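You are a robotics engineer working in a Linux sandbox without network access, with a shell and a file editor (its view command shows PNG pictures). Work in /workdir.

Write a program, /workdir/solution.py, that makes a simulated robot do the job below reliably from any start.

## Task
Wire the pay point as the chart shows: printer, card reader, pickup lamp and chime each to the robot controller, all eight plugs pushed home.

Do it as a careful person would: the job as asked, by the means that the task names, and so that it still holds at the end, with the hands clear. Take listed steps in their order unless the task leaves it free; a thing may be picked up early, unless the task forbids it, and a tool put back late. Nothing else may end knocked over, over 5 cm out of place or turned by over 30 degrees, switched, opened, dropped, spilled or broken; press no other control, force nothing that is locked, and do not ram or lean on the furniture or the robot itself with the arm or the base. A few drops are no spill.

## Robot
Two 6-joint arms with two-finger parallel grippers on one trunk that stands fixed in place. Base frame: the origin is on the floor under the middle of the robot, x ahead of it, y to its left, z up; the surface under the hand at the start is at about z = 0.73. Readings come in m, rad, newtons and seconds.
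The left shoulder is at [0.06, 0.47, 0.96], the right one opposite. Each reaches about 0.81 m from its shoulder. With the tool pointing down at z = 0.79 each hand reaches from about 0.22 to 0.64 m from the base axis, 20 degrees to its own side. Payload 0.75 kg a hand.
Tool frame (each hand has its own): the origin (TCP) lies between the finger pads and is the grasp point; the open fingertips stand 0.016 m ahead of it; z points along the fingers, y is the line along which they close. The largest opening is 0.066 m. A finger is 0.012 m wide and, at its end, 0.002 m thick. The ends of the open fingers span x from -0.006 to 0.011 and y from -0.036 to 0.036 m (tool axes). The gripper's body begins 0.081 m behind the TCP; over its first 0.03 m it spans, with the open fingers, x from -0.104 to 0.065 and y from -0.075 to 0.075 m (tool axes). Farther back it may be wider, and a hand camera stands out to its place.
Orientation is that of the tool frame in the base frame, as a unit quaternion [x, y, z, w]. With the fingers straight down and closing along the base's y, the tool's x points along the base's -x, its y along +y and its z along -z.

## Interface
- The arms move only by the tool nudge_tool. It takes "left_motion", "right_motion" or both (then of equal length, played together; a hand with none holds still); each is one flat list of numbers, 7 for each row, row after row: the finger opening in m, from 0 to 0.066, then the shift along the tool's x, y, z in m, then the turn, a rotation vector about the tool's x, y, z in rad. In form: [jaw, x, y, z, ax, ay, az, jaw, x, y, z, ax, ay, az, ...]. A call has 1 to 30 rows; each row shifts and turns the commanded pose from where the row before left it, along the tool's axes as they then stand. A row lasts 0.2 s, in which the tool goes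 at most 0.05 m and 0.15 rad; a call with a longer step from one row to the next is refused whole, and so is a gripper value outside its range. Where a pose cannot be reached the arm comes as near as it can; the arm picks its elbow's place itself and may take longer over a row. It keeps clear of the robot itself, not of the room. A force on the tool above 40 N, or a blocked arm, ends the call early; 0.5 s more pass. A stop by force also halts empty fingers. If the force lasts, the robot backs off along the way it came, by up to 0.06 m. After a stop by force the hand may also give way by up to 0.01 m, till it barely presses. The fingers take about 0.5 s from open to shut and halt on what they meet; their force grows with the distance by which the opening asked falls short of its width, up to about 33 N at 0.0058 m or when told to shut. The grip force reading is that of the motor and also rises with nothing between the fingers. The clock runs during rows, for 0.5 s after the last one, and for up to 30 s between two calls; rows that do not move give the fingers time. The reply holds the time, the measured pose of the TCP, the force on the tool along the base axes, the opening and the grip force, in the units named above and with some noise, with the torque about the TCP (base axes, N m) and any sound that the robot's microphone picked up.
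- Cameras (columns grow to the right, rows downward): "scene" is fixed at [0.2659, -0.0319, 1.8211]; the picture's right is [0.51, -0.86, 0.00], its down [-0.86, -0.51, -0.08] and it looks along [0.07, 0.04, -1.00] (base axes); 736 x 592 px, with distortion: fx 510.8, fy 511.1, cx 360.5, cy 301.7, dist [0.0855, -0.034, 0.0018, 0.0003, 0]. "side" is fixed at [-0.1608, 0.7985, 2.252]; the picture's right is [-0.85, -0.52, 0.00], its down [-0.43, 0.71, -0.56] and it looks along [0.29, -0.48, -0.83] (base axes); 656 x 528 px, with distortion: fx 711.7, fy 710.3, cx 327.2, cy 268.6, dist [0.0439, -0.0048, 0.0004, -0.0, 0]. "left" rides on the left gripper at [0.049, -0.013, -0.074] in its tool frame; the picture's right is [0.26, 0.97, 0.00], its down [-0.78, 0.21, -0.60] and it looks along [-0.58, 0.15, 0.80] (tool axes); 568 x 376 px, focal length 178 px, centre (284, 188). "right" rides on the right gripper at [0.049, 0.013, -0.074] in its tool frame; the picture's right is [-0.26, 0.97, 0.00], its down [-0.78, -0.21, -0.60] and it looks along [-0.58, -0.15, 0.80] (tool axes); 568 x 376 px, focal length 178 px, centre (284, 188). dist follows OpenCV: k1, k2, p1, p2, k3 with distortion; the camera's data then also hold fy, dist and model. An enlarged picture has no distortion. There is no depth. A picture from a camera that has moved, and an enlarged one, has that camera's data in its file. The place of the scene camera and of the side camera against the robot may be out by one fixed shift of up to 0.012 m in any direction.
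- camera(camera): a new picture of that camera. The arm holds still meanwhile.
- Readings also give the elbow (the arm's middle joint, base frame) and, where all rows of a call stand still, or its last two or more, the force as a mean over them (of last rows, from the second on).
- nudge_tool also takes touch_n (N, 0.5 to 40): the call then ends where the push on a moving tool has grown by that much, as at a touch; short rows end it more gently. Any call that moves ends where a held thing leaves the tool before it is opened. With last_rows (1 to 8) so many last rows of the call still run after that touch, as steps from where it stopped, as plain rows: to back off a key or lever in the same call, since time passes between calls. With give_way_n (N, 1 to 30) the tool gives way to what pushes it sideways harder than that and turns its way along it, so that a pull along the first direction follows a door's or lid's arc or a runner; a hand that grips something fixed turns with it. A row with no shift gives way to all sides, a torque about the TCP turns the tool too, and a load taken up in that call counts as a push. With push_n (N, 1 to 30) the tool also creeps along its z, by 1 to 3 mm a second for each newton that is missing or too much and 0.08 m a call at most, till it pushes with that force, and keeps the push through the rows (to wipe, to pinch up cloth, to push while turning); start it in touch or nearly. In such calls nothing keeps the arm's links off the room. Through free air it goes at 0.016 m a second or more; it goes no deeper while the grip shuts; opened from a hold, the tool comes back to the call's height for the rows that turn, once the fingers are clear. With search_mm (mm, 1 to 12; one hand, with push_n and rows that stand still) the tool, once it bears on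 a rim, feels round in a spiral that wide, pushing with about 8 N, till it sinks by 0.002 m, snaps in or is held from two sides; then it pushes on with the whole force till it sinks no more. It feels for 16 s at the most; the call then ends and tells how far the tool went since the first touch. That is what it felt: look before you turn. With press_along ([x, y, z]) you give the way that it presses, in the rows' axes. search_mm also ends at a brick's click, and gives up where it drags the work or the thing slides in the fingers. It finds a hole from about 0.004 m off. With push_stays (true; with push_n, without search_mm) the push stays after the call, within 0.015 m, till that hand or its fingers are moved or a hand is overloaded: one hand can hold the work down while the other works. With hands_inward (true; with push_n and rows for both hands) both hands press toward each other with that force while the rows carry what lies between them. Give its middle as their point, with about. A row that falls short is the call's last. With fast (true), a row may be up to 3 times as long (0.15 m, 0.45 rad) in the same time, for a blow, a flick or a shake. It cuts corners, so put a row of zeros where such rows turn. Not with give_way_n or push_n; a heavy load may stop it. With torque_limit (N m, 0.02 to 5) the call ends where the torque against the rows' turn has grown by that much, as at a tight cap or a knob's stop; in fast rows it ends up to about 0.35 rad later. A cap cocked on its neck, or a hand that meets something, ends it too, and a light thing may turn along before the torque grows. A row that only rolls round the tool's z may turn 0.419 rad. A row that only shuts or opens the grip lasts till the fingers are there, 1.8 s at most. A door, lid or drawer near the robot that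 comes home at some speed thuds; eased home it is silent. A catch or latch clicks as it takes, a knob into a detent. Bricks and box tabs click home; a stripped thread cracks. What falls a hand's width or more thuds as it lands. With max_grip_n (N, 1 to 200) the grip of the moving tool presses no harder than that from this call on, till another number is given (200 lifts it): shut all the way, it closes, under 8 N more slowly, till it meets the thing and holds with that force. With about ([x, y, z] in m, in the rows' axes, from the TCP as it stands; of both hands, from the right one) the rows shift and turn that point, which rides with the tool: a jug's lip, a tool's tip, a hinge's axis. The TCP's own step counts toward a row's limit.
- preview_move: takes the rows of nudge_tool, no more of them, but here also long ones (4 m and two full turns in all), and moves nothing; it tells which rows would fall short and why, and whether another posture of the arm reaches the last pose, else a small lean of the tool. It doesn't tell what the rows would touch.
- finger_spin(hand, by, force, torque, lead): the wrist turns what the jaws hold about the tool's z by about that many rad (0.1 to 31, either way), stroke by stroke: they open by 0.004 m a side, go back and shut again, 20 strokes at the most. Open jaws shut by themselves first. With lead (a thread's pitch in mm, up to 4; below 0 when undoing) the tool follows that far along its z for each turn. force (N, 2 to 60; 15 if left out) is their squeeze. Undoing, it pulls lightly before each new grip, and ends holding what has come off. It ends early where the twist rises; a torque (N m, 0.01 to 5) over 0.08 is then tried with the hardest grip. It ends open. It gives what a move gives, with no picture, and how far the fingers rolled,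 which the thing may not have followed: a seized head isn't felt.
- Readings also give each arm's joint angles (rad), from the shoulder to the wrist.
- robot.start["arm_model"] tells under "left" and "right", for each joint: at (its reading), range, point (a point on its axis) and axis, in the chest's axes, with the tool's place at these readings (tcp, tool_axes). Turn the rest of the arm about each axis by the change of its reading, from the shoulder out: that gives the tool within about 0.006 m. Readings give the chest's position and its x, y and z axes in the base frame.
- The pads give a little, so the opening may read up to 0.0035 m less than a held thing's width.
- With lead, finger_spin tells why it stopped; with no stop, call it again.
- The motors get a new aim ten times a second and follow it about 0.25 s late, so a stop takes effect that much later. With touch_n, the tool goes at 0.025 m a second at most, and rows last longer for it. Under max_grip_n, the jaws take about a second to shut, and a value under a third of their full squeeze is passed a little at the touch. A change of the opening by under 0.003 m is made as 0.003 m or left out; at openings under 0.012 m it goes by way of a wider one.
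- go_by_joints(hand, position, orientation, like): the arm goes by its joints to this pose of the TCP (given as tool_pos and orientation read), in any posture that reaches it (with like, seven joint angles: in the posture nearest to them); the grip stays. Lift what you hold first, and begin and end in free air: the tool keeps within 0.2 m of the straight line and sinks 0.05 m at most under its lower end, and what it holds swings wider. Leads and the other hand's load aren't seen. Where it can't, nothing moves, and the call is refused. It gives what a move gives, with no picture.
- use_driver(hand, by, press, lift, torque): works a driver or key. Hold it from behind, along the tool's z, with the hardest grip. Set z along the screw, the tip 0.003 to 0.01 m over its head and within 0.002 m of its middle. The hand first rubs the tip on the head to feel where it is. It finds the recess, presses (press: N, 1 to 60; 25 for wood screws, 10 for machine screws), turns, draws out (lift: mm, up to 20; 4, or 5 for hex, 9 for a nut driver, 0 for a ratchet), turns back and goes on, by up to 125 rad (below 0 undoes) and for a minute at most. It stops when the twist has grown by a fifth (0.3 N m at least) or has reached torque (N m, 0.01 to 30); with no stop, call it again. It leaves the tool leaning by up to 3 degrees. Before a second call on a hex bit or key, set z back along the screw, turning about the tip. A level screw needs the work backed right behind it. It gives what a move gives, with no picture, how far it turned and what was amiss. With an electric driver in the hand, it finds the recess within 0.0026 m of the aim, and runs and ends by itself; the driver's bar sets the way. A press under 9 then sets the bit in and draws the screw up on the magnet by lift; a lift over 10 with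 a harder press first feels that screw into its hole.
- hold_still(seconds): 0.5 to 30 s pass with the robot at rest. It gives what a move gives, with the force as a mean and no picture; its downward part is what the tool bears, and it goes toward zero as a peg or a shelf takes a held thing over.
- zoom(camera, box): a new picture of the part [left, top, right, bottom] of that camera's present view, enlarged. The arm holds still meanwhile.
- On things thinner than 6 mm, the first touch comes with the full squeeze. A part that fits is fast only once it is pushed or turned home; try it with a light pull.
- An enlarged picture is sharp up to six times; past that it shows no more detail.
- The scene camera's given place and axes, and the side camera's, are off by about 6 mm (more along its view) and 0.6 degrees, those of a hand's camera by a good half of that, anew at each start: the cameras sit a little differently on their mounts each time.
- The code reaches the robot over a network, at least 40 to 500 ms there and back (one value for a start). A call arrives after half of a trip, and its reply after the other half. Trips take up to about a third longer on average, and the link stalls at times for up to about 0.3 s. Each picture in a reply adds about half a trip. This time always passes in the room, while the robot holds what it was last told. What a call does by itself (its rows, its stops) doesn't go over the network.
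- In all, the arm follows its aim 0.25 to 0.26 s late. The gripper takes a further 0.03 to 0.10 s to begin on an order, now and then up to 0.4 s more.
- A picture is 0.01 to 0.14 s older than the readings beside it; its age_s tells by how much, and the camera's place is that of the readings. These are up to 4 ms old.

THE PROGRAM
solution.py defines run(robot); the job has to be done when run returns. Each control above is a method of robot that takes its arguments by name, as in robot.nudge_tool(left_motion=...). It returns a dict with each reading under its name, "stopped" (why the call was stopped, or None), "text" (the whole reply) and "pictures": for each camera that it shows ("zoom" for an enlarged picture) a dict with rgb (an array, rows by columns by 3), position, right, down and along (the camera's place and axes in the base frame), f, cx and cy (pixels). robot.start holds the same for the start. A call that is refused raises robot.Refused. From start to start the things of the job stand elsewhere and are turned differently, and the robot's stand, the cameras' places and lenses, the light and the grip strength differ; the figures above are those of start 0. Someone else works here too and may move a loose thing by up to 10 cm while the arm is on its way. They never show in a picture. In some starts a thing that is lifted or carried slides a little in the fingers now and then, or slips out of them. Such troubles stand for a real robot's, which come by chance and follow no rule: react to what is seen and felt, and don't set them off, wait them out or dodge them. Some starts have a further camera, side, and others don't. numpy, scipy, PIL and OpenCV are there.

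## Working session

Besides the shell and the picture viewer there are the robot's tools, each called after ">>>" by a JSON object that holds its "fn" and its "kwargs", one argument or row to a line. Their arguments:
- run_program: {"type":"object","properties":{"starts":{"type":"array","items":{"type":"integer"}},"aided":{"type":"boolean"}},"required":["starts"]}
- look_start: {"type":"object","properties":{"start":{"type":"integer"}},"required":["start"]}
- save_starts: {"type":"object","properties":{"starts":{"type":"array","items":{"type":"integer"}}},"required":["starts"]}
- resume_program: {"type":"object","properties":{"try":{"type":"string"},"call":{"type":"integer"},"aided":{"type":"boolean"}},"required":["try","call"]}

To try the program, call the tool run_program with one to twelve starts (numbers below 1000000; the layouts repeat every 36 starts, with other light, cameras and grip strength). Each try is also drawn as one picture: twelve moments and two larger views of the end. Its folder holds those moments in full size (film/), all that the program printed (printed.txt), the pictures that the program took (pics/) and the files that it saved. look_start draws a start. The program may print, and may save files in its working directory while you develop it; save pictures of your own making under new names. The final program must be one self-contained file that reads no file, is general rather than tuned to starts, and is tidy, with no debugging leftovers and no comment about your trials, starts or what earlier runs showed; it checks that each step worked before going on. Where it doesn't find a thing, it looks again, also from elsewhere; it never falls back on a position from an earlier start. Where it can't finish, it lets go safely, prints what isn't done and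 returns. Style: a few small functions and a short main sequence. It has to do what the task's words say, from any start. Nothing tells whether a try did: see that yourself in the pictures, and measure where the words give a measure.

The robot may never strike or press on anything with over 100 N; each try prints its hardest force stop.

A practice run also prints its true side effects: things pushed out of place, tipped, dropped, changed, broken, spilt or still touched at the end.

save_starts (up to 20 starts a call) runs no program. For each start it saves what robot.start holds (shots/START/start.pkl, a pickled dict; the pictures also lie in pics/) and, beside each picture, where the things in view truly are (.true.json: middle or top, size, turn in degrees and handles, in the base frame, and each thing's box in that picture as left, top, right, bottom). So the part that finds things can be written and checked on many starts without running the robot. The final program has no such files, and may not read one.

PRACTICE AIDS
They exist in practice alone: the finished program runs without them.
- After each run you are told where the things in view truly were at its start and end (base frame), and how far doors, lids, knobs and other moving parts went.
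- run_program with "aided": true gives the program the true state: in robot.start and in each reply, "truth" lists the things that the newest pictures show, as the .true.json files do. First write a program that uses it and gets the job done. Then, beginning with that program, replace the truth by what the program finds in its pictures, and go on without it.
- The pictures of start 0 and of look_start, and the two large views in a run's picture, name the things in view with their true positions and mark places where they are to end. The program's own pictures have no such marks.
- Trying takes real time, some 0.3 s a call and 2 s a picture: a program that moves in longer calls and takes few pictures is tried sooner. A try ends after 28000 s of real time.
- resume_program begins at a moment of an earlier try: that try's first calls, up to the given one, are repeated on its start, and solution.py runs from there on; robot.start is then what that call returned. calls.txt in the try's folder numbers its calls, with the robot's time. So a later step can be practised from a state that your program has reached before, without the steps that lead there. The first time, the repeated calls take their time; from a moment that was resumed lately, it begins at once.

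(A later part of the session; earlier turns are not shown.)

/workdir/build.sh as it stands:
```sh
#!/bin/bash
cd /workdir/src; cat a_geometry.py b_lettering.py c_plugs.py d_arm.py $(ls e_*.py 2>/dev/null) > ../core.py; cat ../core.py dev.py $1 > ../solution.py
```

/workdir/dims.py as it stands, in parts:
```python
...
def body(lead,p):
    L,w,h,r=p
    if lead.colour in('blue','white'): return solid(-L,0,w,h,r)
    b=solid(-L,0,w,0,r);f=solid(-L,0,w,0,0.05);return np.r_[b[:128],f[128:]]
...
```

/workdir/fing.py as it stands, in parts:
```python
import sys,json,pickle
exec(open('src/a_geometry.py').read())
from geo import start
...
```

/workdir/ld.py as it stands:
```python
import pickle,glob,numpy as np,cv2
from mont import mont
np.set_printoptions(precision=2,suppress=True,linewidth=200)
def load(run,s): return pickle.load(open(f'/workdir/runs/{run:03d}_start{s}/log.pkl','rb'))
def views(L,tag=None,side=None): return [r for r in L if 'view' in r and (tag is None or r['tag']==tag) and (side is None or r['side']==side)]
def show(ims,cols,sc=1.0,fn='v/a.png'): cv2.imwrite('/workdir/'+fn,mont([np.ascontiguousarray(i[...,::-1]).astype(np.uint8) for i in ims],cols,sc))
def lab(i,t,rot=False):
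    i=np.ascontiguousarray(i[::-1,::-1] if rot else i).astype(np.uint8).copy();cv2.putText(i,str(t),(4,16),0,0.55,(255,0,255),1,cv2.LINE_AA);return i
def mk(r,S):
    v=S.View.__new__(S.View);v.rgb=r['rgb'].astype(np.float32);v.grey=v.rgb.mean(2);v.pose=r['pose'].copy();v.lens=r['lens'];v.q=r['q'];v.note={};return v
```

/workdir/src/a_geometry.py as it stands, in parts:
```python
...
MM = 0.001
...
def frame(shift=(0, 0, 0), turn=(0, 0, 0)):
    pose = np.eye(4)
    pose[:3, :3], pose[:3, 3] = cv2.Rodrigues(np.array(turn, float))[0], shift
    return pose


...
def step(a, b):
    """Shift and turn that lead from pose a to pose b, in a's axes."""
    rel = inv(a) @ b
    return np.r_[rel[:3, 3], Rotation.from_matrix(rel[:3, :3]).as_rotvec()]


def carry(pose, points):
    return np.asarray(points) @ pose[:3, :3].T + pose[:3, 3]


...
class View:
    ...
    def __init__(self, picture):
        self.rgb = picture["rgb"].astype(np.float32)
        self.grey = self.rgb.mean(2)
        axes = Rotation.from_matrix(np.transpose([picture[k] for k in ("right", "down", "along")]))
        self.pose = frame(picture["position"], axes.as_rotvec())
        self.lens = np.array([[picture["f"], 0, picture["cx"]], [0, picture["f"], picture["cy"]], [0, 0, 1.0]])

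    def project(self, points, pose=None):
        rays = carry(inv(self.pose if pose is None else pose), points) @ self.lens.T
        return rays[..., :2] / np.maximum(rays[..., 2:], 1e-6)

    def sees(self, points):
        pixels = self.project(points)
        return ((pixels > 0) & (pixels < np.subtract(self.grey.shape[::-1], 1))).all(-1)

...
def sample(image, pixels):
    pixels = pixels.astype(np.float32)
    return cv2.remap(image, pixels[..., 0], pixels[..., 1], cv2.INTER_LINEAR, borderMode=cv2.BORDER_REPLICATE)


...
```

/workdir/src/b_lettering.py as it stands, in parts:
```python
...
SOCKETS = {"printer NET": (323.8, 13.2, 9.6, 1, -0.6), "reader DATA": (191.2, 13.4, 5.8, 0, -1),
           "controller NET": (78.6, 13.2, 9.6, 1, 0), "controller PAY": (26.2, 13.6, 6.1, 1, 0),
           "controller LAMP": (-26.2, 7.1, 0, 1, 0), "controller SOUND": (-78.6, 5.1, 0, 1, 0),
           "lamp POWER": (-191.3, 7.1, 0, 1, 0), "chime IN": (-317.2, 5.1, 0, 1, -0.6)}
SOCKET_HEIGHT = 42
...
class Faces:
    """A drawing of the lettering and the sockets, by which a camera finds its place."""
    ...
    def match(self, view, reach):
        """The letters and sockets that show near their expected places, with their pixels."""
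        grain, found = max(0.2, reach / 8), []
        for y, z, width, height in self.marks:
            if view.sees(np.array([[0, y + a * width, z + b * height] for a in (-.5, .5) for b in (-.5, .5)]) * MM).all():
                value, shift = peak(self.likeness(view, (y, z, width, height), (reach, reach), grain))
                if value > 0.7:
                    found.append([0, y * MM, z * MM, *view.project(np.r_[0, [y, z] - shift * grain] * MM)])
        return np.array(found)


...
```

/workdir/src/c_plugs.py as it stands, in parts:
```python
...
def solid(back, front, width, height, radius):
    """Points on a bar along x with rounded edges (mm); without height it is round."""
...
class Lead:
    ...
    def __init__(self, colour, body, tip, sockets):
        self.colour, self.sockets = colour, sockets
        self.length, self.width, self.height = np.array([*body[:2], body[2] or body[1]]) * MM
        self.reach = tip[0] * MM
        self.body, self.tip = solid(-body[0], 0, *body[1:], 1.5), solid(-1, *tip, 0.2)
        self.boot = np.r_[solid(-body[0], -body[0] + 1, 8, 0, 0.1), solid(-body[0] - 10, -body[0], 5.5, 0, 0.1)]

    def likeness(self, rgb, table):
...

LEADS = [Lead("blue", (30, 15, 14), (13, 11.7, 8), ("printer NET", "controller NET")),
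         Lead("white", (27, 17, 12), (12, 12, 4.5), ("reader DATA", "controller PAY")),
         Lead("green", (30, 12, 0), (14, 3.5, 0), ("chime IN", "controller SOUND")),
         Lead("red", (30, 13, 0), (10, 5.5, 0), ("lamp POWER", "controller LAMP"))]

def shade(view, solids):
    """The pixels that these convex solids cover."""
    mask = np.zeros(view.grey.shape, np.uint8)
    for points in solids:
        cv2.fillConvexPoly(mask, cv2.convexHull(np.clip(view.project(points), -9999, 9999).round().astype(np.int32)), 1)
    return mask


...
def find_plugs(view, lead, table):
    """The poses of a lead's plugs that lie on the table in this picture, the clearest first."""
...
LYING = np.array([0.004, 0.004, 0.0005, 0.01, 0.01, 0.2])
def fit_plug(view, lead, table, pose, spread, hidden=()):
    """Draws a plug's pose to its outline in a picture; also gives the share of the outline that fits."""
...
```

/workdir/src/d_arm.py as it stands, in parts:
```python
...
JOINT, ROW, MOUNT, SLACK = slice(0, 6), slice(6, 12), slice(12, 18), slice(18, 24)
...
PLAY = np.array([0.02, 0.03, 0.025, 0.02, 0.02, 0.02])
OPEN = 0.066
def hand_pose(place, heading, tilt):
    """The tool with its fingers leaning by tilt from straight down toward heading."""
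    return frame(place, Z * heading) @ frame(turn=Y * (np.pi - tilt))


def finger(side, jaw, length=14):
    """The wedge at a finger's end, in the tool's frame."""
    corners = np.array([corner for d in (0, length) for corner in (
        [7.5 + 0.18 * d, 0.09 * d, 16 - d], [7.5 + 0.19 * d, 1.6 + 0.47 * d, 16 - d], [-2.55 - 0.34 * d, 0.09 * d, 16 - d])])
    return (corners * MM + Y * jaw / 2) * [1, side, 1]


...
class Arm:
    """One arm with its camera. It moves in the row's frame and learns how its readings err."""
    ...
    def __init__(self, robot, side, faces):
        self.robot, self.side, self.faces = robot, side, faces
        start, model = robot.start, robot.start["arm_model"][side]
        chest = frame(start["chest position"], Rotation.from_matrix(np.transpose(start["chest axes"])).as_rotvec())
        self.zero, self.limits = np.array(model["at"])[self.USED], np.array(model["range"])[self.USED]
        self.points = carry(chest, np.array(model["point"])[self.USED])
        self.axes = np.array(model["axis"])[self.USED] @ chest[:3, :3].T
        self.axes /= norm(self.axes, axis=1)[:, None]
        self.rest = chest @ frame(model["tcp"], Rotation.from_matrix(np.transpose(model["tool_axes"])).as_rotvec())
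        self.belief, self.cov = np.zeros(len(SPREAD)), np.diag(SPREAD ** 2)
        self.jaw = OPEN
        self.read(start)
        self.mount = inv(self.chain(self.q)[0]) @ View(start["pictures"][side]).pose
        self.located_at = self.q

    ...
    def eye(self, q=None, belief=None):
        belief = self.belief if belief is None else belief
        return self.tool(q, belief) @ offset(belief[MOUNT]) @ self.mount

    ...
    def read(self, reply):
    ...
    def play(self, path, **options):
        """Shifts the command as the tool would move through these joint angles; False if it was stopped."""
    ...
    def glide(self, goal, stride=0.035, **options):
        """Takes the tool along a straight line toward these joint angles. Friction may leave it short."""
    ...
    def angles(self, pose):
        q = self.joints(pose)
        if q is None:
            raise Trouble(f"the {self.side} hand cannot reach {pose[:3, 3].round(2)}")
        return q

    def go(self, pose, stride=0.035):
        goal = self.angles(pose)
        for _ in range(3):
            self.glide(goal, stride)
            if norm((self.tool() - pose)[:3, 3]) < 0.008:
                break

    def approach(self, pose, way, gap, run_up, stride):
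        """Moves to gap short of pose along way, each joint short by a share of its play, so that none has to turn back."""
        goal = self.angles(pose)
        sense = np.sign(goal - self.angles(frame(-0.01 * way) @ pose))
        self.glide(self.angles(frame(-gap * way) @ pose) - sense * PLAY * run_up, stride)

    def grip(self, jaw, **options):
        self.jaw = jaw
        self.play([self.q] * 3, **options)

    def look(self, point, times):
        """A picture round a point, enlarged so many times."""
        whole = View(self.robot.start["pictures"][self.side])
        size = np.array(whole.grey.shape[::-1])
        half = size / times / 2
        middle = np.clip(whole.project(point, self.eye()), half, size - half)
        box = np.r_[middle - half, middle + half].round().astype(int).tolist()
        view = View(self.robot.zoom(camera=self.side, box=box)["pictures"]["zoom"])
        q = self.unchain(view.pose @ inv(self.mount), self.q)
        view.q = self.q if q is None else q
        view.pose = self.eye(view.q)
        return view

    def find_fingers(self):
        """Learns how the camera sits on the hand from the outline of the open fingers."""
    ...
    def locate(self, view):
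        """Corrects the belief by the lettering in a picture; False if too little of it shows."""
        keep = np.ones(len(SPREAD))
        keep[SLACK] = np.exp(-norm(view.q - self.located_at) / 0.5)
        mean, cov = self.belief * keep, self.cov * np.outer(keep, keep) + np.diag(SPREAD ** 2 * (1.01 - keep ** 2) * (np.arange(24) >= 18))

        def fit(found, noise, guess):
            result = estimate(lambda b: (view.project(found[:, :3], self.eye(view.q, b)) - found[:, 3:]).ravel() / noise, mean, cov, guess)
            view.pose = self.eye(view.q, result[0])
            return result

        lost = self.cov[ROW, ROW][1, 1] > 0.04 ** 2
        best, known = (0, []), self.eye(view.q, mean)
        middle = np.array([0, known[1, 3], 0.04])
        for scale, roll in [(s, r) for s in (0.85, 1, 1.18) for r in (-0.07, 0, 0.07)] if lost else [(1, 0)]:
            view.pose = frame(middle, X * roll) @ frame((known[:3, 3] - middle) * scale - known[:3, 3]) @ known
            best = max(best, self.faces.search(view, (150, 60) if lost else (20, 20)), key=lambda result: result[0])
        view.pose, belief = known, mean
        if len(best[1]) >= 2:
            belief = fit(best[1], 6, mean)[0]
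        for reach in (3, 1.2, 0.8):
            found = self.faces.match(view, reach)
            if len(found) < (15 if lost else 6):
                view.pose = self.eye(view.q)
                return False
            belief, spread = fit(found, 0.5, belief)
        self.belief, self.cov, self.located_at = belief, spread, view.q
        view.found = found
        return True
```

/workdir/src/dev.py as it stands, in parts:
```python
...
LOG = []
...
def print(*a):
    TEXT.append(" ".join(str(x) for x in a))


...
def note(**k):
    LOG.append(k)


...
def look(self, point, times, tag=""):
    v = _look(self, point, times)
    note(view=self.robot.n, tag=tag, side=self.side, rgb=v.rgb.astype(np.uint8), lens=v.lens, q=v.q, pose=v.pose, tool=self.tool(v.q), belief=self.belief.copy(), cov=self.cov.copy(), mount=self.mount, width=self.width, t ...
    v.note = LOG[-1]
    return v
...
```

View /workdir/v/a.png

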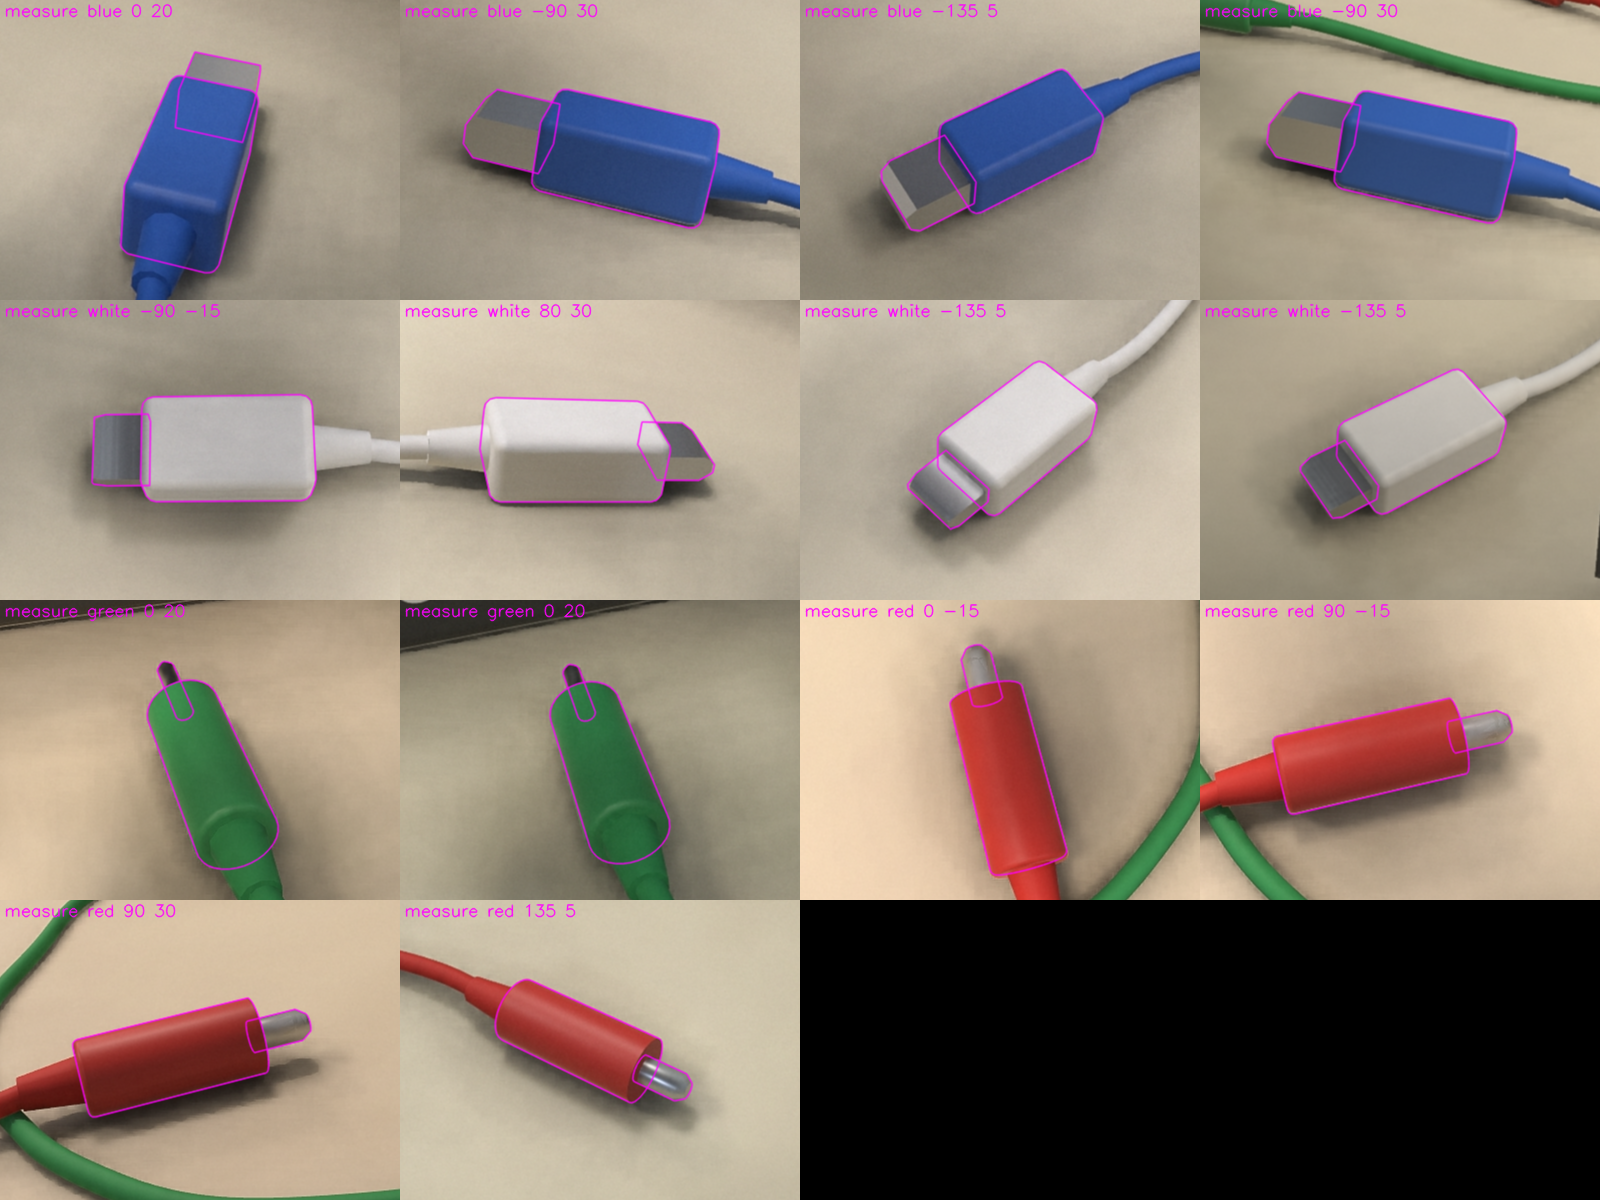

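```bash
cd /workdir && python - <<'E'
s=open('src/c_plugs.py').read()
s=s.replace('''        self.body, self.tip = solid(-body[0], 0, *body[1:], 1.5), solid(-1, *tip, 0.2)
        self.boot = np.r_[solid(-body[0], -body[0] + 1, 8, 0, 0.1), solid(-body[0] - 10, -body[0], 5.5, 0, 0.1)]
''','''        self.body = solid(-30, 0, *body, 2) if body[1] else np.r_[solid(-30, -1, *body, 1), solid(-1, 0, *body, 0.05)]
        self.tip = solid(-1, tip[0] - 1, *tip[1:], 0.2)
        self.boot = np.r_[solid(-30, -29, 9, 0, 0.1), solid(-42, -30, 6, 0, 0.1)]
''').replace("self.length, self.width, self.height = np.array([*body[:2], body[2] or body[1]]) * MM","self.length, self.width, self.height = 0.03, body[0] * MM, (body[1] or body[0]) * MM")
s=s.replace('(30, 15, 14), (13, 11.7, 8)','(15, 14), (13, 11.7, 8)').replace('(27, 17, 12), (12, 12, 4.5)','(17, 12), (9, 12, 4.5)').replace('(30, 12, 0)','(12, 0)').replace('(30, 13, 0), (10, 5.5, 0)','(13, 0), (9.5, 5.5, 0)')
open('src/c_plugs.py','w').write(s)

s=open('src/a_geometry.py').read()
s=s.replace('''        self.lens = np.array([[picture["f"], 0, picture["cx"]], [0, picture["f"], picture["cy"]], [0, 0, 1.0]])
''','''        self.lens = np.array([[picture["f"], 0, picture["cx"]], [0, picture["f"], picture["cy"]], [0, 0, 1.0]])
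        self.hidden = []
''')
open('src/a_geometry.py','w').write(s)

s=open('src/b_lettering.py').read()
s=s.replace('''        grain, found = max(0.2, reach / 8), []
        for y, z, width, height in self.marks:
            if view.sees(np.array([[0, y + a * width, z + b * height] for a in (-.5, .5) for b in (-.5, .5)]) * MM).all():
''','''        grain, found, covered = max(0.2, reach / 8), [], shade(view, view.hidden)
        for y, z, width, height in self.marks:
            corners = np.array([[0, y + a * width, z + b * height] for a in (-.45, .45) for b in (-.45, .45)]) * MM
            if view.sees(corners).all() and not sample(covered, view.project(corners)[None]).any():
''')
open('src/b_lettering.py','w').write(s)

s=open('src/d_arm.py').read()
a=s.index('    def approach');b=s.index('    def grip')
s=s[:a]+'''    def senses(self, pose, way):
        """The sense in which each joint turns as the tool comes to pose along way."""
        return np.where(self.angles(pose) > self.angles(frame(-0.01 * way) @ pose), 1, -1)

    def near(self, pose, short, stride=0.02):
        """Moves to pose but for this share of each joint's play, so that no joint will have to turn back."""
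        self.glide(self.angles(pose) - short * PLAY, stride)

'''+s[b:]
s=s.replace('''        view.pose = self.eye(view.q)
        return view
''','''        view.pose = self.eye(view.q)
        view.hidden = [carry(self.tool(view.q), finger(side, self.width + 0.001, 60)) for side in (-self.sign, self.sign)]
        return view
''')
s=s.replace("self.robot, self.side, self.faces = robot, side, faces","self.robot, self.side, self.faces, self.sign = robot, side, faces, 1 if side == \"left\" else -1")
s=s.replace("(15 if lost else 6)","(15 if lost else 6 if afar else 2)")
s=s.replace('''        best, known = (0, []), self.eye(view.q, mean)
''','''        afar = norm(view.q - self.located_at) > 0.3
        best, known = (0, []), self.eye(view.q, mean)
''').replace("if lost else [(1, 0)]:","if lost else [(1, 0)] * int(afar):")
open('src/d_arm.py','w').write(s)
s=open('ld.py').read().replace("v.note={}","v.note={};v.hidden=r.get('hidden',[])");open('ld.py','w').write(s)
s=open('src/dev.py').read().replace("width=self.width,","width=self.width, hidden=v.hidden,");open('src/dev.py','w').write(s)
E
cat > src/exp5.py <<'E'


def info(a, tag, extra=""):
    r = a.reply
    print(" ", tag, "n", a.robot.n, extra, "F", a.force, "w", a.width,
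          [l[:110] for l in r["text"].split("\n") if not l.startswith(("left_", "right_", "chest", "time_s", "left joints", "right joints"))])


LOW = np.array([7.5, 0, 16]) * MM
HELD = np.array([.004, .001, .004, .01, .1, .01])


def grasp_pose(lead, plug, tilt, height):
    pose = hand_pose([0, 0, 0], np.arctan2(plug[1, 0], plug[0, 0]), tilt)
    pose[:3, 3] = carry(plug, [-0.019, 0, 0]) * [1, 1, 0] + Z * height - carry(pose, LOW)
    return pose


def in_hand(a, lead, held, tag, locate=False):
    view = a.look(carry(a.tool() @ held, [0.002, 0, 0.002]), 4, tag + " " + lead.colour)
    if locate:
        view.hidden += [carry(a.tool(view.q) @ held, p) for p in (lead.body, lead.tip)]
        a.locate(view)
    tool = a.tool(view.q)
    hidden = [carry(tool, finger(-a.sign, a.width + 0.001, 60))]
    plug, q = fit_plug(view, lead, a.table, tool @ held, HELD, hidden)
    new = inv(tool) @ plug
    view.note["plug"] = plug
    print("  held", tag, "%.2f" % q, step(held, new) * 1000, new[:3, 3] * 1000)
    return new


def one(a, lead, socket, tilt):
    y = SOCKETS[socket][0] * MM
    a.grip(OPEN)
    a.go(hand_pose([-0.26, 0.22 * a.sign, 0.29], 0, np.radians(20)))
    found = [p for p in find_plugs(a.look([-0.13, 0.22 * a.sign, 0], 1.5, "survey"), lead, a.table) if p[0] > 0.6 and p[2][0, 3] < 0.0 and p[2][0, 0] > -0.3]
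    print("found", [(round(p[0], 2), p[2][:3, 3] * 1000) for p in found])
    found = [p for p in found if all(abs(p[2][1, 3] - d) > 0.04 or p[2][0, 3] < -0.05 for d in DONE.get(lead.colour, []))]
    plug = min(found, key=lambda p: abs(p[2][1, 3] - y))[2]
    a.go(grasp_pose(lead, plug, tilt, 0.08))
    sense = a.senses(grasp_pose(lead, plug, tilt, 0), -Z)
    for h, short in ((0.05, 1), (0.018, 0.3)):
        a.near(grasp_pose(lead, plug, tilt, h), short * sense)
        a.locate(a.look([0, plug[1, 3], 0.03], 2, "row"))
        new, q = fit_plug(a.look(carry(plug, [-0.015, 0, 0]), 3.5, "lying " + lead.colour), lead, a.table, plug, LYING)
        print("  lying", step(plug, new) * 1000, q); plug = new
        LOG[-1]["plug"] = plug
        a.jaw = lead.width + 0.018
    for h in (0.008, 0.0007, 0.0007):
        goal = grasp_pose(lead, plug, tilt, h)
        a.near(goal, 0)
        info(a, "down %.1f" % (h * 1000), (carry(inv(plug), carry(a.tool(), LOW)) * 1000 + [19, 0, lead.height * 500]))
        if carry(a.tool(), LOW)[2] < 0.0013: break
    a.grip(0)
    info(a, "shut", (carry(inv(plug), carry(a.tool(), LOW)) * 1000 + [19, 0, lead.height * 500]))
    held = inv(a.tool()) @ plug
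    held[:3, :3], held[1, 3] = hand_pose([0, 0, 0], 0, tilt)[:3, :3].T, 0
    a.go(frame([-0.015, 0, 0.045]) @ a.tool(), stride=0.02)
    held = in_hand(a, lead, held, "lifted")
    home = frame([0, y, SOCKET_HEIGHT * MM])

    def at(gap):
        return frame(-X * (gap + lead.reach)) @ home @ inv(held)

    def where():
        s = step(home, a.tool() @ held @ frame(X * lead.reach)) * 1000
        return s

    a.go(frame(Z * 0.005) @ at(0.07), stride=0.025)
    sense = a.senses(at(0), X)
    print("  sense", sense, (a.angles(at(0)) - a.angles(at(0.01))) * 1000, a.angles(at(0)))
    for gap, short, look in ((0.045, 1, 1), (0.025, 0.4, 0), (0.015, 0.2, 2), (0.006, 0, 0), (0.002, 0, 3), (-0.005, 0, 0)):
        a.near(at(gap), short * sense, 0.012)
        info(a, "gap %.0f" % (gap * 1000), (where(), ((a.q - a.angles(at(gap))) * sense + short * PLAY) * 1000))
        if look == 1:
            a.locate(a.look(home[:3, 3] - [0, 0, 0.005], 2, "row"))
        if look == 2:
            held = in_hand(a, lead, held, "standoff", True)
        if look == 3:
            in_hand(a, lead, held, "close")
    axis = held[:3, 0].tolist()
    if where()[0] < 2.5:
        a.play([a.q] * 3, push_n=12, search_mm=3, press_along=axis)
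        info(a, "search", where())
    for n in (10, 15, 20, 25, 30):
        if "snap" in a.reply["text"]: break
        a.play([a.q] * 8, push_n=n, press_along=axis)
        info(a, "push %d" % n, where())
        if where()[0] < 2: break
    in_hand(a, lead, held, "pushed", True)
    a.robot.camera(camera="scene")
    print("  ", [(t["centre"], t["yaw"], t["tilt"]) for t in a.robot.truth if t["name"] == lead.colour + " plug"])
    a.grip(lead.width + 0.012); info(a, "open", where())
    a.glide(a.angles(frame([-0.025, 0, 0.05]) @ a.tool()))
    a.look(home[:3, 3], 3, "after " + lead.colour)
    DONE.setdefault(lead.colour, []).append(y)


DONE = {}
def main(robot):
    faces = Faces()
    arms = [Arm(robot, s, faces) for s in ("left", "right")]
    for a, sg in zip(arms, (1, -1)):
        a.go(hand_pose([-0.22, 0.25 * sg, 0.16], 0, 0))
        print(a.side, "fingers", a.find_fingers(), a.belief[MOUNT] * 1000, a.q)
        for p, t in (([-0.17, 0.25, 0.17], 35), ([-0.14, 0.1, 0.12], 40)):
            a.go(hand_pose(np.array(p) * [1, sg, 1], 0, np.radians(t)))
            a.locate(a.look([0, p[1] * sg, 0.035], 2, "row"))
        a.go(hand_pose([-0.26, 0.35 * sg, 0.29], 0, np.radians(20)))
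    for k, lead in enumerate(LEADS):
      a = arms[k // 2]
      for s, tilt in zip(lead.sockets, (22, 32)):
        try:
            print("=====", lead.colour, s)
            one(a, lead, s, np.radians(tilt))
        except (Trouble, ValueError) as e:
            print("FAILED", repr(e))
            a.grip(0.03); a.go(frame([-0.02, 0, 0.05]) @ a.tool())
      a.go(hand_pose([-0.26, 0.35 * a.sign, 0.29], 0, np.radians(20)))
E
./build.sh exp5.py; python -c "import solution"
```

```text
(no output)
```

>>> {"fn": "run_program", "kwargs": {
  "starts": [0,5],
  "aided": true
}}

```text
start 0: the program ran to its end; ended at 621 s after 303 calls; force stops 5, the hardest at 44 N; side effects: none; picture: runs/009_start0/film.png
truly, at the start (base frame, m): blue lead middle [0.364, 0.039, 0.733]; blue plug middle [0.494, -0.013, 0.737], turned -76.0 degrees; blue plug middle [0.454, 0.146, 0.737], turned -76.0 degrees; white lead middle [0.367, 0.383, 0.733]; white plug middle [0.406, 0.251, 0.736], turned -127.0 degrees; white plug middle [0.505, 0.381, 0.736], turned -127.0 degrees; red lead middle [0.303, -0.393, 0.733]; red plug middle [0.378, -0.276, 0.736], turned -69.0 degrees; red plug middle [0.437, -0.428, 0.736], turned -69.0 degrees; green lead middle [0.384, -0.224, 0.733]; green plug middle [0.485, -0.126, 0.736], turned -82.0 degrees; green plug middle [0.509, -0.288, 0.736], turned -82.0 degrees
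truly, at the end (base frame, m): blue lead middle [0.432, 0.119, 0.756]; blue plug middle [0.524, 0.027, 0.772], turned -88.0 degrees; blue plug middle [0.522, 0.27, 0.771], turned -86.0 degrees; white lead middle [0.418, -0.014, 0.733]; white plug middle [0.502, 0.115, 0.736], turned -18.0 degrees; white plug middle [0.438, 0.027, 0.736], turned -71.0 degrees; red lead middle [0.441, -0.117, 0.753]; red plug middle [0.525, -0.24, 0.772], turned -90.0 degrees; red plug middle [0.519, -0.076, 0.769], turned -89.0 degrees; green lead middle [0.419, -0.247, 0.746]; green plug middle [0.523, -0.128, 0.772], turned -90.0 degrees; green plug middle [0.522, -0.365, 0.771], turned -90.0 degrees

start 5: the program ran to its end; ended at 491 s after 294 calls; force stops 4, the hardest at 43 N; side effects: none; picture: runs/009_start5/film.png
truly, at the start (base frame, m): blue lead middle [0.314, 0.046, 0.733]; blue plug middle [0.423, -0.042, 0.737], turned -93.0 degrees; blue plug middle [0.432, 0.122, 0.737], turned -93.0 degrees; white lead middle [0.277, 0.172, 0.734]; white plug middle [0.379, 0.079, 0.736], turned -96.0 degrees; white plug middle [0.396, 0.242, 0.736], turned -96.0 degrees; red lead middle [0.263, -0.196, 0.734]; red plug middle [0.402, -0.186, 0.736], turned -122.0 degrees; red plug middle [0.315, -0.324, 0.736], turned -122.0 degrees; green lead middle [0.374, -0.188, 0.733]; green plug middle [0.487, -0.105, 0.736], turned -89.0 degrees; green plug middle [0.49, -0.269, 0.736], turned -89.0 degrees; wiring chart middle [0.754, -0.123, 0.863], turned -86.0 degrees
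truly, at the end (base frame, m): blue lead middle [0.425, 0.15, 0.746]; blue plug middle [0.52, 0.027, 0.771], turned -89.0 degrees; blue plug middle [0.527, 0.272, 0.772], turned -90.0 degrees; white lead middle [0.386, 0.021, 0.736]; white plug middle [0.486, 0.155, 0.737], turned -37.0 degrees; white plug middle [0.433, -0.002, 0.737], turned -100.0 degrees; red lead middle [0.436, -0.119, 0.765]; red plug middle [0.524, -0.24, 0.773], turned -90.0 degrees; red plug middle [0.525, -0.076, 0.772], turned -90.0 degrees; green lead middle [0.418, -0.247, 0.746]; green plug middle [0.521, -0.128, 0.771], turned -90.0 degrees; green plug middle [0.521, -0.365, 0.771], turned -91.0 degrees
```

```bash
cd /workdir && cut -c1-330 runs/009_start0/log.txt | sed -e 's/np.float64//g; s/array//g; s/  */ /g' | sed -n '7,110p'
```

```text
===== blue printer NET
found [((0.89), ([-32.94, 40.23, 6.84])), ((0.85), ([-72.54, 199.68, 6.81]))]
 locate left 23 (24, 0.14) [-0.29 -0.24 -0.19] [-0.02 -0.06 -0.1 ] 0.1s
 lying [ 0.34 1.33 -0.63 46.44 -13.15 8.9 ] 0.9537037037037037
 locate left 26 (7, 0.17) [-0.26 0.13 -0.34] [-0.01 0. -0.02] 0.1s
 lying [ 0.2 0.23 0.23 10.1 -10.81 1.42] 0.897196261682243
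 down 8.0 n 28 [-0.56 3.15 7.13] F [-1.7 1.8 0.5] w 0.033 []
 down 0.7 n 29 [ 1.44 -0.42 2.48] F [-1.6 1.4 1.3] w 0.033 []
 down 0.7 n 30 [ 1.77 -0.51 2.26] F [-2.5 2. 2.8] w 0.0329 []
 shut n 31 [ 2.99 -2.18 2.3 ] F [-1.2 0.7 0.6] w 0.0138 []
 held lifted 0.92 [ 0.37 0.22 0.86 3.05 9.89 -13.81] [-9.85 0.22 16.6 ]
 sense [-1 1 -1 1 1 -1] [-11.31 20.11 -40.3 23.27 15.07 -35.02] [ 0.5 0.57 1.78 -0.46 0.46 0.82]
 gap 45 n 36 (([-51.81, -7.06, 14.92, -17.04, -27.44, -27.75]), ([ 1.59, -21.79, -15.1 , 0.01, -0.79, 6.01])) F [-1.4 1.7 1.3] w 0.0138 []
 locate left 37 (9, 0.17) [ 0.01 -0.58 -0.19] [0.01 0.07 0.05] 0.1s
 gap 25 n 38 (([-26.95, -5.71, 4.53, -18.93, -11.87, -7.55]), ([ 0.1 , -2.74, -3.27, 11.79, -11.68, 4.14])) F [-1.5 1.9 0.7] w 0.0138 []
 gap 15 n 39 (([-16.56, -1.91, 1.05, -0.24, -3.15, -4.35]), ([-1.56, 1.54, -0.41, -2.85, 1.34, -3.56])) F [-2.4 1.7 0.3] w 0.0138 []
 locate left 40 False [-0. 0. 0.] [-0. -0. -0.] 0.0s
 held standoff 0.86 [ 0.87 0.21 -0.53 1.62 -10.61 -2.26] [-10.45 0.41 17.43]
 gap 6 n 41 (([-6.06, -0.52, 0.95, 2.49, -3.09, 0.99]), ([ -3.08, -1.59, -0.21, -9.53, 2.02, -11.07])) F [-2.1 1.3 0.5] w 0.0138 []
 gap 2 n 42 (([-2.85, 0.19, -0.6 , 0.38, 3.19, -1.64]), ([ 0.34, -0.14, -1.56, 4.51, 0.6 , 5.74])) F [-2.2 0.6 0.7] w 0.0138 []
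 held close 0.88 [-0.01 -0.01 -0.02 -2.51 3.07 0.98] [-10.44 0.4 17.44]
 gap -5 n 44 (([ 3.81, 0.16, -0.67, 1.52, 9.32, -1.99]), ([ 0.84, 0.64, 2.6 , 14.58, 8.68, 16.36])) F [-6.8 2.7 2.9] w 0.0138 []
 push 10 n 45 [ 8.6 0.25 -0.82 6.29 17.9 0.44] F [-14.2 4.9 9. ] w 0.0138 []
 push 15 n 46 [10.07 -0.1 -2.45 10.03 30.28 -1.27] F [-18.6 6.5 10. ] w 0.0138 []
 push 20 n 47 [10.47 0.18 -3.53 13.2 40.67 1.09] F [-23.7 8.1 14.3] w 0.0138 []
 push 25 n 48 [11.25 0.31 -4.52 18.3 51.12 3.77] F [-27.6 8.9 15.4] w 0.0138 []
 STOP 49 stopped in row 5 (left hand): the force on the tool passed its limit at 40 N (the readings are from after the stop); the commanded pose is now the measured one
 push 30 n 49 [11.89 0.29 -5.2 23.57 57.59 6.6 ] F [-1.8 0.4 4.4] w 0.0138 ['stops so far: 1, the hardest at 40 N', 'stopped in row 5 (left hand): the force on the tool passed its limit at 40 N (the readings are from after the ']
 locate left 50 (6, 0.24) [ 0.17 0.3 -0.19] [-0.1 -0.05 -0.05] 0.1s
 held pushed 0.91 [ -4.21 -0.33 4.29 -11.1 -127.54 13.09] [-8.15 0.14 11.87]
 [([0.492, -0.004, 0.737], -124.0, 90), ([0.523, 0.272, 0.77], -89.0, 95)]
 open n 52 [11.81 -1.13 -5.59 16.81 60.66 6.28] F [ 0.3 -0.7 -0.5] w 0.0268 ['stops so far: 1, the hardest at 40 N']
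===== blue controller NET
found [((0.9), ([-38.75, 37.84, 6.84]))]
 locate left 61 (25, 0.15) [ 0.53 -0.05 -0.25] [0.1 0.03 0.06] 0.5s
 lying [ 1.22 2.53 -0.33 31.15 -14.08 4.66] 0.7222222222222222
 locate left 64 (12, 0.18) [-0.49 0.08 -0.04] [ 0.01 -0. -0.01] 0.2s
 lying [ -0.74 -0.62 0.82 -35.17 -0.43 -18.12] 0.9719626168224299
 down 8.0 n 66 [-0.16 -0.5 8.12] F [-2.1 2.4 0.5] w 0.0328 ['stops so far: 1, the hardest at 40 N']
 down 0.7 n 67 [0.63 0.9 1.39] F [-2.2 2.7 1.7] w 0.0328 ['stops so far: 1, the hardest at 40 N']
 down 0.7 n 68 [ 2.12 -2. 1.56] F [-0.5 0. 0.9] w 0.0328 ['stops so far: 1, the hardest at 40 N']
 shut n 69 [ 2.85 -1.73 1.62] F [-0.1 -0.6 0. ] w 0.0139 ['stops so far: 1, the hardest at 40 N']
 held lifted 0.91 [ 1.04 0.17 -0.15 0.53 -3.06 -23.26] [-9.89 0.17 20.6 ]
 sense [-1 1 -1 1 1 -1] [-14.24 25.65 -52.15 14.41 15.1 -32.37] [ 0.93 1.01 0.95 -0.61 0.9 1.21]
 gap 45 n 74 (([-55.75, -13.17, 21.23, -37. , -25.94, -12.61]), ([ -9.05, -17.74, -5.19, 1. , 6.97, -18.21])) F [-1.8 2.3 0.5] w 0.0139 ['stops so far: 1, the hardest at 40 N']
 locate left 75 (22, 0.11) [-0.02 0.54 0.1 ] [-0.05 -0.02 -0.03] 0.2s
 gap 25 n 76 (([-27.35, -5.54, 5.71, -13.35, -6.24, -13.85]), ([ 1.52, -0.9 , 1.79, 7.79, -4.49, 9.07])) F [-2.9 3.4 1.2] w 0.0139 ['stops so far: 1, the hardest at 40 N']
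 gap 15 n 77 (([-16.57, -1.49, 2.35, -4.07, -6.02, -5.52]), ([ 0.11, -3.11, -7.91, -3.51, -5.06, -3.23])) F [-2.2 2.9 0.5] w 0.0139 ['stops so far: 1, the hardest at 40 N']
 locate left 78 (5, 0.18) [ 0.09 0.36 -0.32] [0. 0.03 0.01] 0.1s
 held standoff 0.94 [-0.4 -0.23 0.36 -0.95 -2.32 -2.93] [-9.73 -0.05 20.08]
 gap 6 n 79 (([-5.77, -0.58, 0.08, 3.87, -6.16, -0.67]), ([-2.55, 3.21, 3.69, -8.98, 2.42, -5. ])) F [-3. 3.2 0.8] w 0.0139 ['stops so far: 1, the hardest at 40 N']
 gap 2 n 80 (([-1.36, -0.11, 0.08, 2.24, 4.7 , -5.71]), ([ 2.37, 1.73, 6.1 , 8.27, 3.12, 15.05])) F [-2.8 3.9 1.1] w 0.0139 ['stops so far: 1, the hardest at 40 N']
 held close 1.00 [-0.53 -0.15 0.2 -0.39 10.97 0.83] [-9.38 -0.19 19.64]
 gap -5 n 82 (([ 2.04, -0.78, -0.4 , 3.88, 2.45, 2.48]), ([-5.48, -0.29, -0.88, -0.69, 7.38, -5.37])) F [-6.1 5.6 4.3] w 0.0139 ['stops so far: 1, the hardest at 40 N']
 STOP 83 stopped in row 3 (left hand): it sank and bears again, or is held from two sides; the commanded pose is now the measured one
 search n 83 [ 8.2 -0.96 -0.68 5.95 30.17 -4.59] F [-1.7 1.8 2.2] w 0.0138 ['the left tool went since the first touch: [0.0065, 0.0003, 0.0007]', 'stops so far: 1, the hardest at 40 N', 'stopped in row 3 (left hand): it sank and bears again, or is held from two sides; the commanded pose is now th']
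 push 10 n 84 [ 8.58 -1.17 -1.42 20.92 43.45 -1.56] F [-9.2 5.3 8.4] w 0.0139 ['stops so far: 1, the hardest at 40 N']
 push 15 n 85 [ 9.6 -1.16 -2. 26.68 55.94 5.27] F [-14.1 10.3 9.5] w 0.0139 ['stops so far: 1, the hardest at 40 N']
 push 20 n 86 [11.17 -1.27 -3.31 32.58 66.4 4.03] F [-24.9 21.8 10.8] w 0.014 ['stops so far: 1, the hardest at 40 N']
 STOP 87 stopped in row 5 (left hand): the force on the tool passed its limit at 40 N (the readings are from after the stop); the commanded pose is now the measured one
 push 25 n 87 [11.47 -0.91 -3.25 35.74 70.93 6.62] F [-0.3 -0.5 3.7] w 0.014 ['stops so far: 2, the hardest at 40 N', 'stopped in row 5 (left hand): the force on the tool passed its limit at 40 N (the readings are from after the ']
 STOP 88 stopped in row 5 (left hand): the force on the tool passed its limit at 44 N (the readings are from after the stop); the commanded pose is now the measured one
 push 30 n 88 [ 11.81 -0.05 -4.37 64.9 112.9 21.18] F [-1.6 1. 3.8] w 0.0142 ['stops so far: 3, the hardest at 44 N', 'stopped in row 5 (left hand): the force on the tool passed its limit at 44 N (the readings are from after the ']
 locate left 89 False [ 0. 0. -0.] [-0. -0. -0.] 0.0s
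 held pushed 0.99 [ -2.46 -0.08 2.86 -24.35 -101.23 20.35] [-9.15 -0.07 16.36]
 [([0.524, 0.027, 0.772], -88.0, 91), ([0.522, 0.271, 0.771], -89.0, 92)]
 open n 91 [ 11.94 -1.18 -5.95 62.58 112.83 14.47] F [ 2. -3.3 -0.4] w 0.0272 ['stops so far: 3, the hardest at 44 N']
===== white reader DATA
found [((0.97), ([-19.94, 426.35, 5.83])), ((0.81), ([-131.23, 295.05, 5.77]))]
 locate left 102 (32, 0.12) [-0.99 -1.94 0.63] [ 0.03 -0.02 0.1 ] 0.2s
 lying [ -0.65 3.91 1.02 0.08 1.1 317.64] 0.4953271028037383
 locate left 105 (16, 0.14) [0.17 0.38 0.07] [ 0.03 -0.08 -0.01] 0.1s
 lying [ 2.45 -0.3 0.22 5.35 -3.74 0.67] 0.4766355140186916
 down 8.0 n 107 [-3.96 -4.91 5.23] F [-0.2 0.2 0.7] w 0.035 ['stops so far: 3, the hardest at 44 N']
 down 0.7 n 108 [-2.42 -0.99 0.01] F [-5.9 2.2 9.3] w 0.0347 ['stops so far: 3, the hardest at 44 N']
 shut n 109 [-1.61 1.04 -0.13] F [-4.4 2.9 4.9] w 0.0158 ['stops so far: 3, the hardest at 44 N']
 held lifted 0.88 [ 5.91 0.31 -0.87 13.07 23.56 5.26] [-19.07 0.31 20.9 ]
 sense [-1 1 -1 1 1 -1] [-13.82 20.41 -41.12 15.6 14.18 -30.26] [ 0.75 0.75 1.44 -0.46 0.67 0.99]
 gap 45 n 114 (([-53.71, -10.16, 10.11, -20.55, -15.8 , -29.24]), ([-2.68, -2.41, -4.05, 11.02, -2.91, 11.73])) F [-2.3 2.4 1. ] w 0.0158 ['stops so far: 3, the hardest at 44 N']
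 locate left 115 False [-0. -0. 0.] [ 0. 0. -0.] 0.0s
 gap 25 n 116 (([-28.22, -5.85, 5.33, -12.01, -13.06, -9.99]), ([-4.07, -2.2 , -2.47, -3.28, -5.4 , -7.06])) F [-2.6 2.3 0.9] w 0.0158 ['stops so far: 3, the hardest at 44 N']
 gap 15 n 117 (([-16.07, -2.3 , 2.07, -5.95, -2.74, -5.33]), ([ 0.92, 0.31, 0.85, 5.91, -1.5 , 5.68])) F [-1.9 1.9 1. ] w 0.0158 ['stops so far: 3, the hardest at 44 N']
 locate left 118 False [0. 0. 0.] [ 0. 0. -0.] 0.0s
 held standoff 0.65 [ -1.35 -0.52 4.99 2.3 -176.42 -8.69] [-19.81 -0.28 15.79]
 gap 6 n 119 (([-6.71, -0.29, 0.01, 3.99, -2.34, 5.25]), ([ -3.75, 0.45, 0.27, -7.77, 2.42, -12.9 ])) F [-3.4 1.6 1.7] w 0.0158 ['stops so far: 3, the hardest at 44 N']
 gap 2 n 120 (([-1.59, 0.6 , -0.67, 2.43, -2.56, -3.17]), ([ 0.38, 0.62, -2.08, -4.18, -3.32, 0.98])) F [-2.8 1.7 -0.1] w 0.0158 ['stops so far: 3, the hardest at 44 N']
 held close 0.62 [ -1.41 -0.68 2.21 5.4 -31.84 -7.78] [-18.94 -0.99 13.33]
 gap -5 n 122 (([-1.26, -2.75, -2.45, 0.16, 19.71, -6.44]), ([-6.05, 0.98, -1.74, 17.32, 11.45, 10.68])) F [-6.9 3.5 1. ] w 0.0158 ['stops so far: 3, the hardest at 44 N']
 search n 123 [ 0.92 -1.75 -3.34 31.66 59.99 -31.39] F [-9.7 -1.1 2.7] w 0.0158 ['the left tool went since the first touch: [0.0024, 0.0013, 0.0007]', 'stops so far: 3, the hardest at 44 N']
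 push 10 n 124 [ 1.08 -3.04 -1.63 27.74 63.99 -34.17] F [-12.4 0.4 -0.4] w 0.0158 ['stops so far: 3, the hardest at 44 N']
 locate left 125 False [0. 0. 0.] [ 0. 0. -0.] 0.0s
 held pushed 0.60 [-4.04 -1.27 2.52 2.17 68.3 3.66] [-16.44 -1.57 12.43]
 [([0.517, 0.138, 0.767], -91.0, 69), ([0.504, 0.372, 0.736], -72.0, 90)]
 open n 127 [19.48 11.67 2.54 15.94 35.51 -6.79] F [-3.6 1.1 -1.5] w 0.0291 ['stops so far: 3, the hardest at 44 N']
===== white controller PAY
found [((1.0), ([-10.78, 184.62, 5.87])), ((0.99), ([-23.38, 430.09, 5.76]))]
 locate left 135 False [ 0. 0. -0.] [0. 0. 0.] 0.0s
 lying [ -0.16 -1.57 0.8 -9.55 1.13 -133.43] 0.8611111111111112
 locate left 138 False [ 0. -0. -0.] [ 0. 0. -0.] 0.0s
 lying [-0.43 -0.06 0.16 -0.77 2.9 1.57] 0.8490566037735849
 down 8.0 n 140 [-3.07 4.16 3.22] F [-1.3 0.9 0.8] w 0.0346 ['stops so far: 3, the hardest at 44 N']
 down 0.7 n 141 [0.54 1.69 0.26] F [-2.7 0.5 3. ] w 0.0345 ['stops so far: 3, the hardest at 44 N']
 shut n 142 [1.51 0.76 0.66] F [-0.9 1.1 0.9] w 0.0158 ['stops so far: 3, the hardest at 44 N']
 held lifted 0.97 [ 1.19 0.18 0.35 2.56 4.34 -1.66] [-11.32 0.18 21.23]
```

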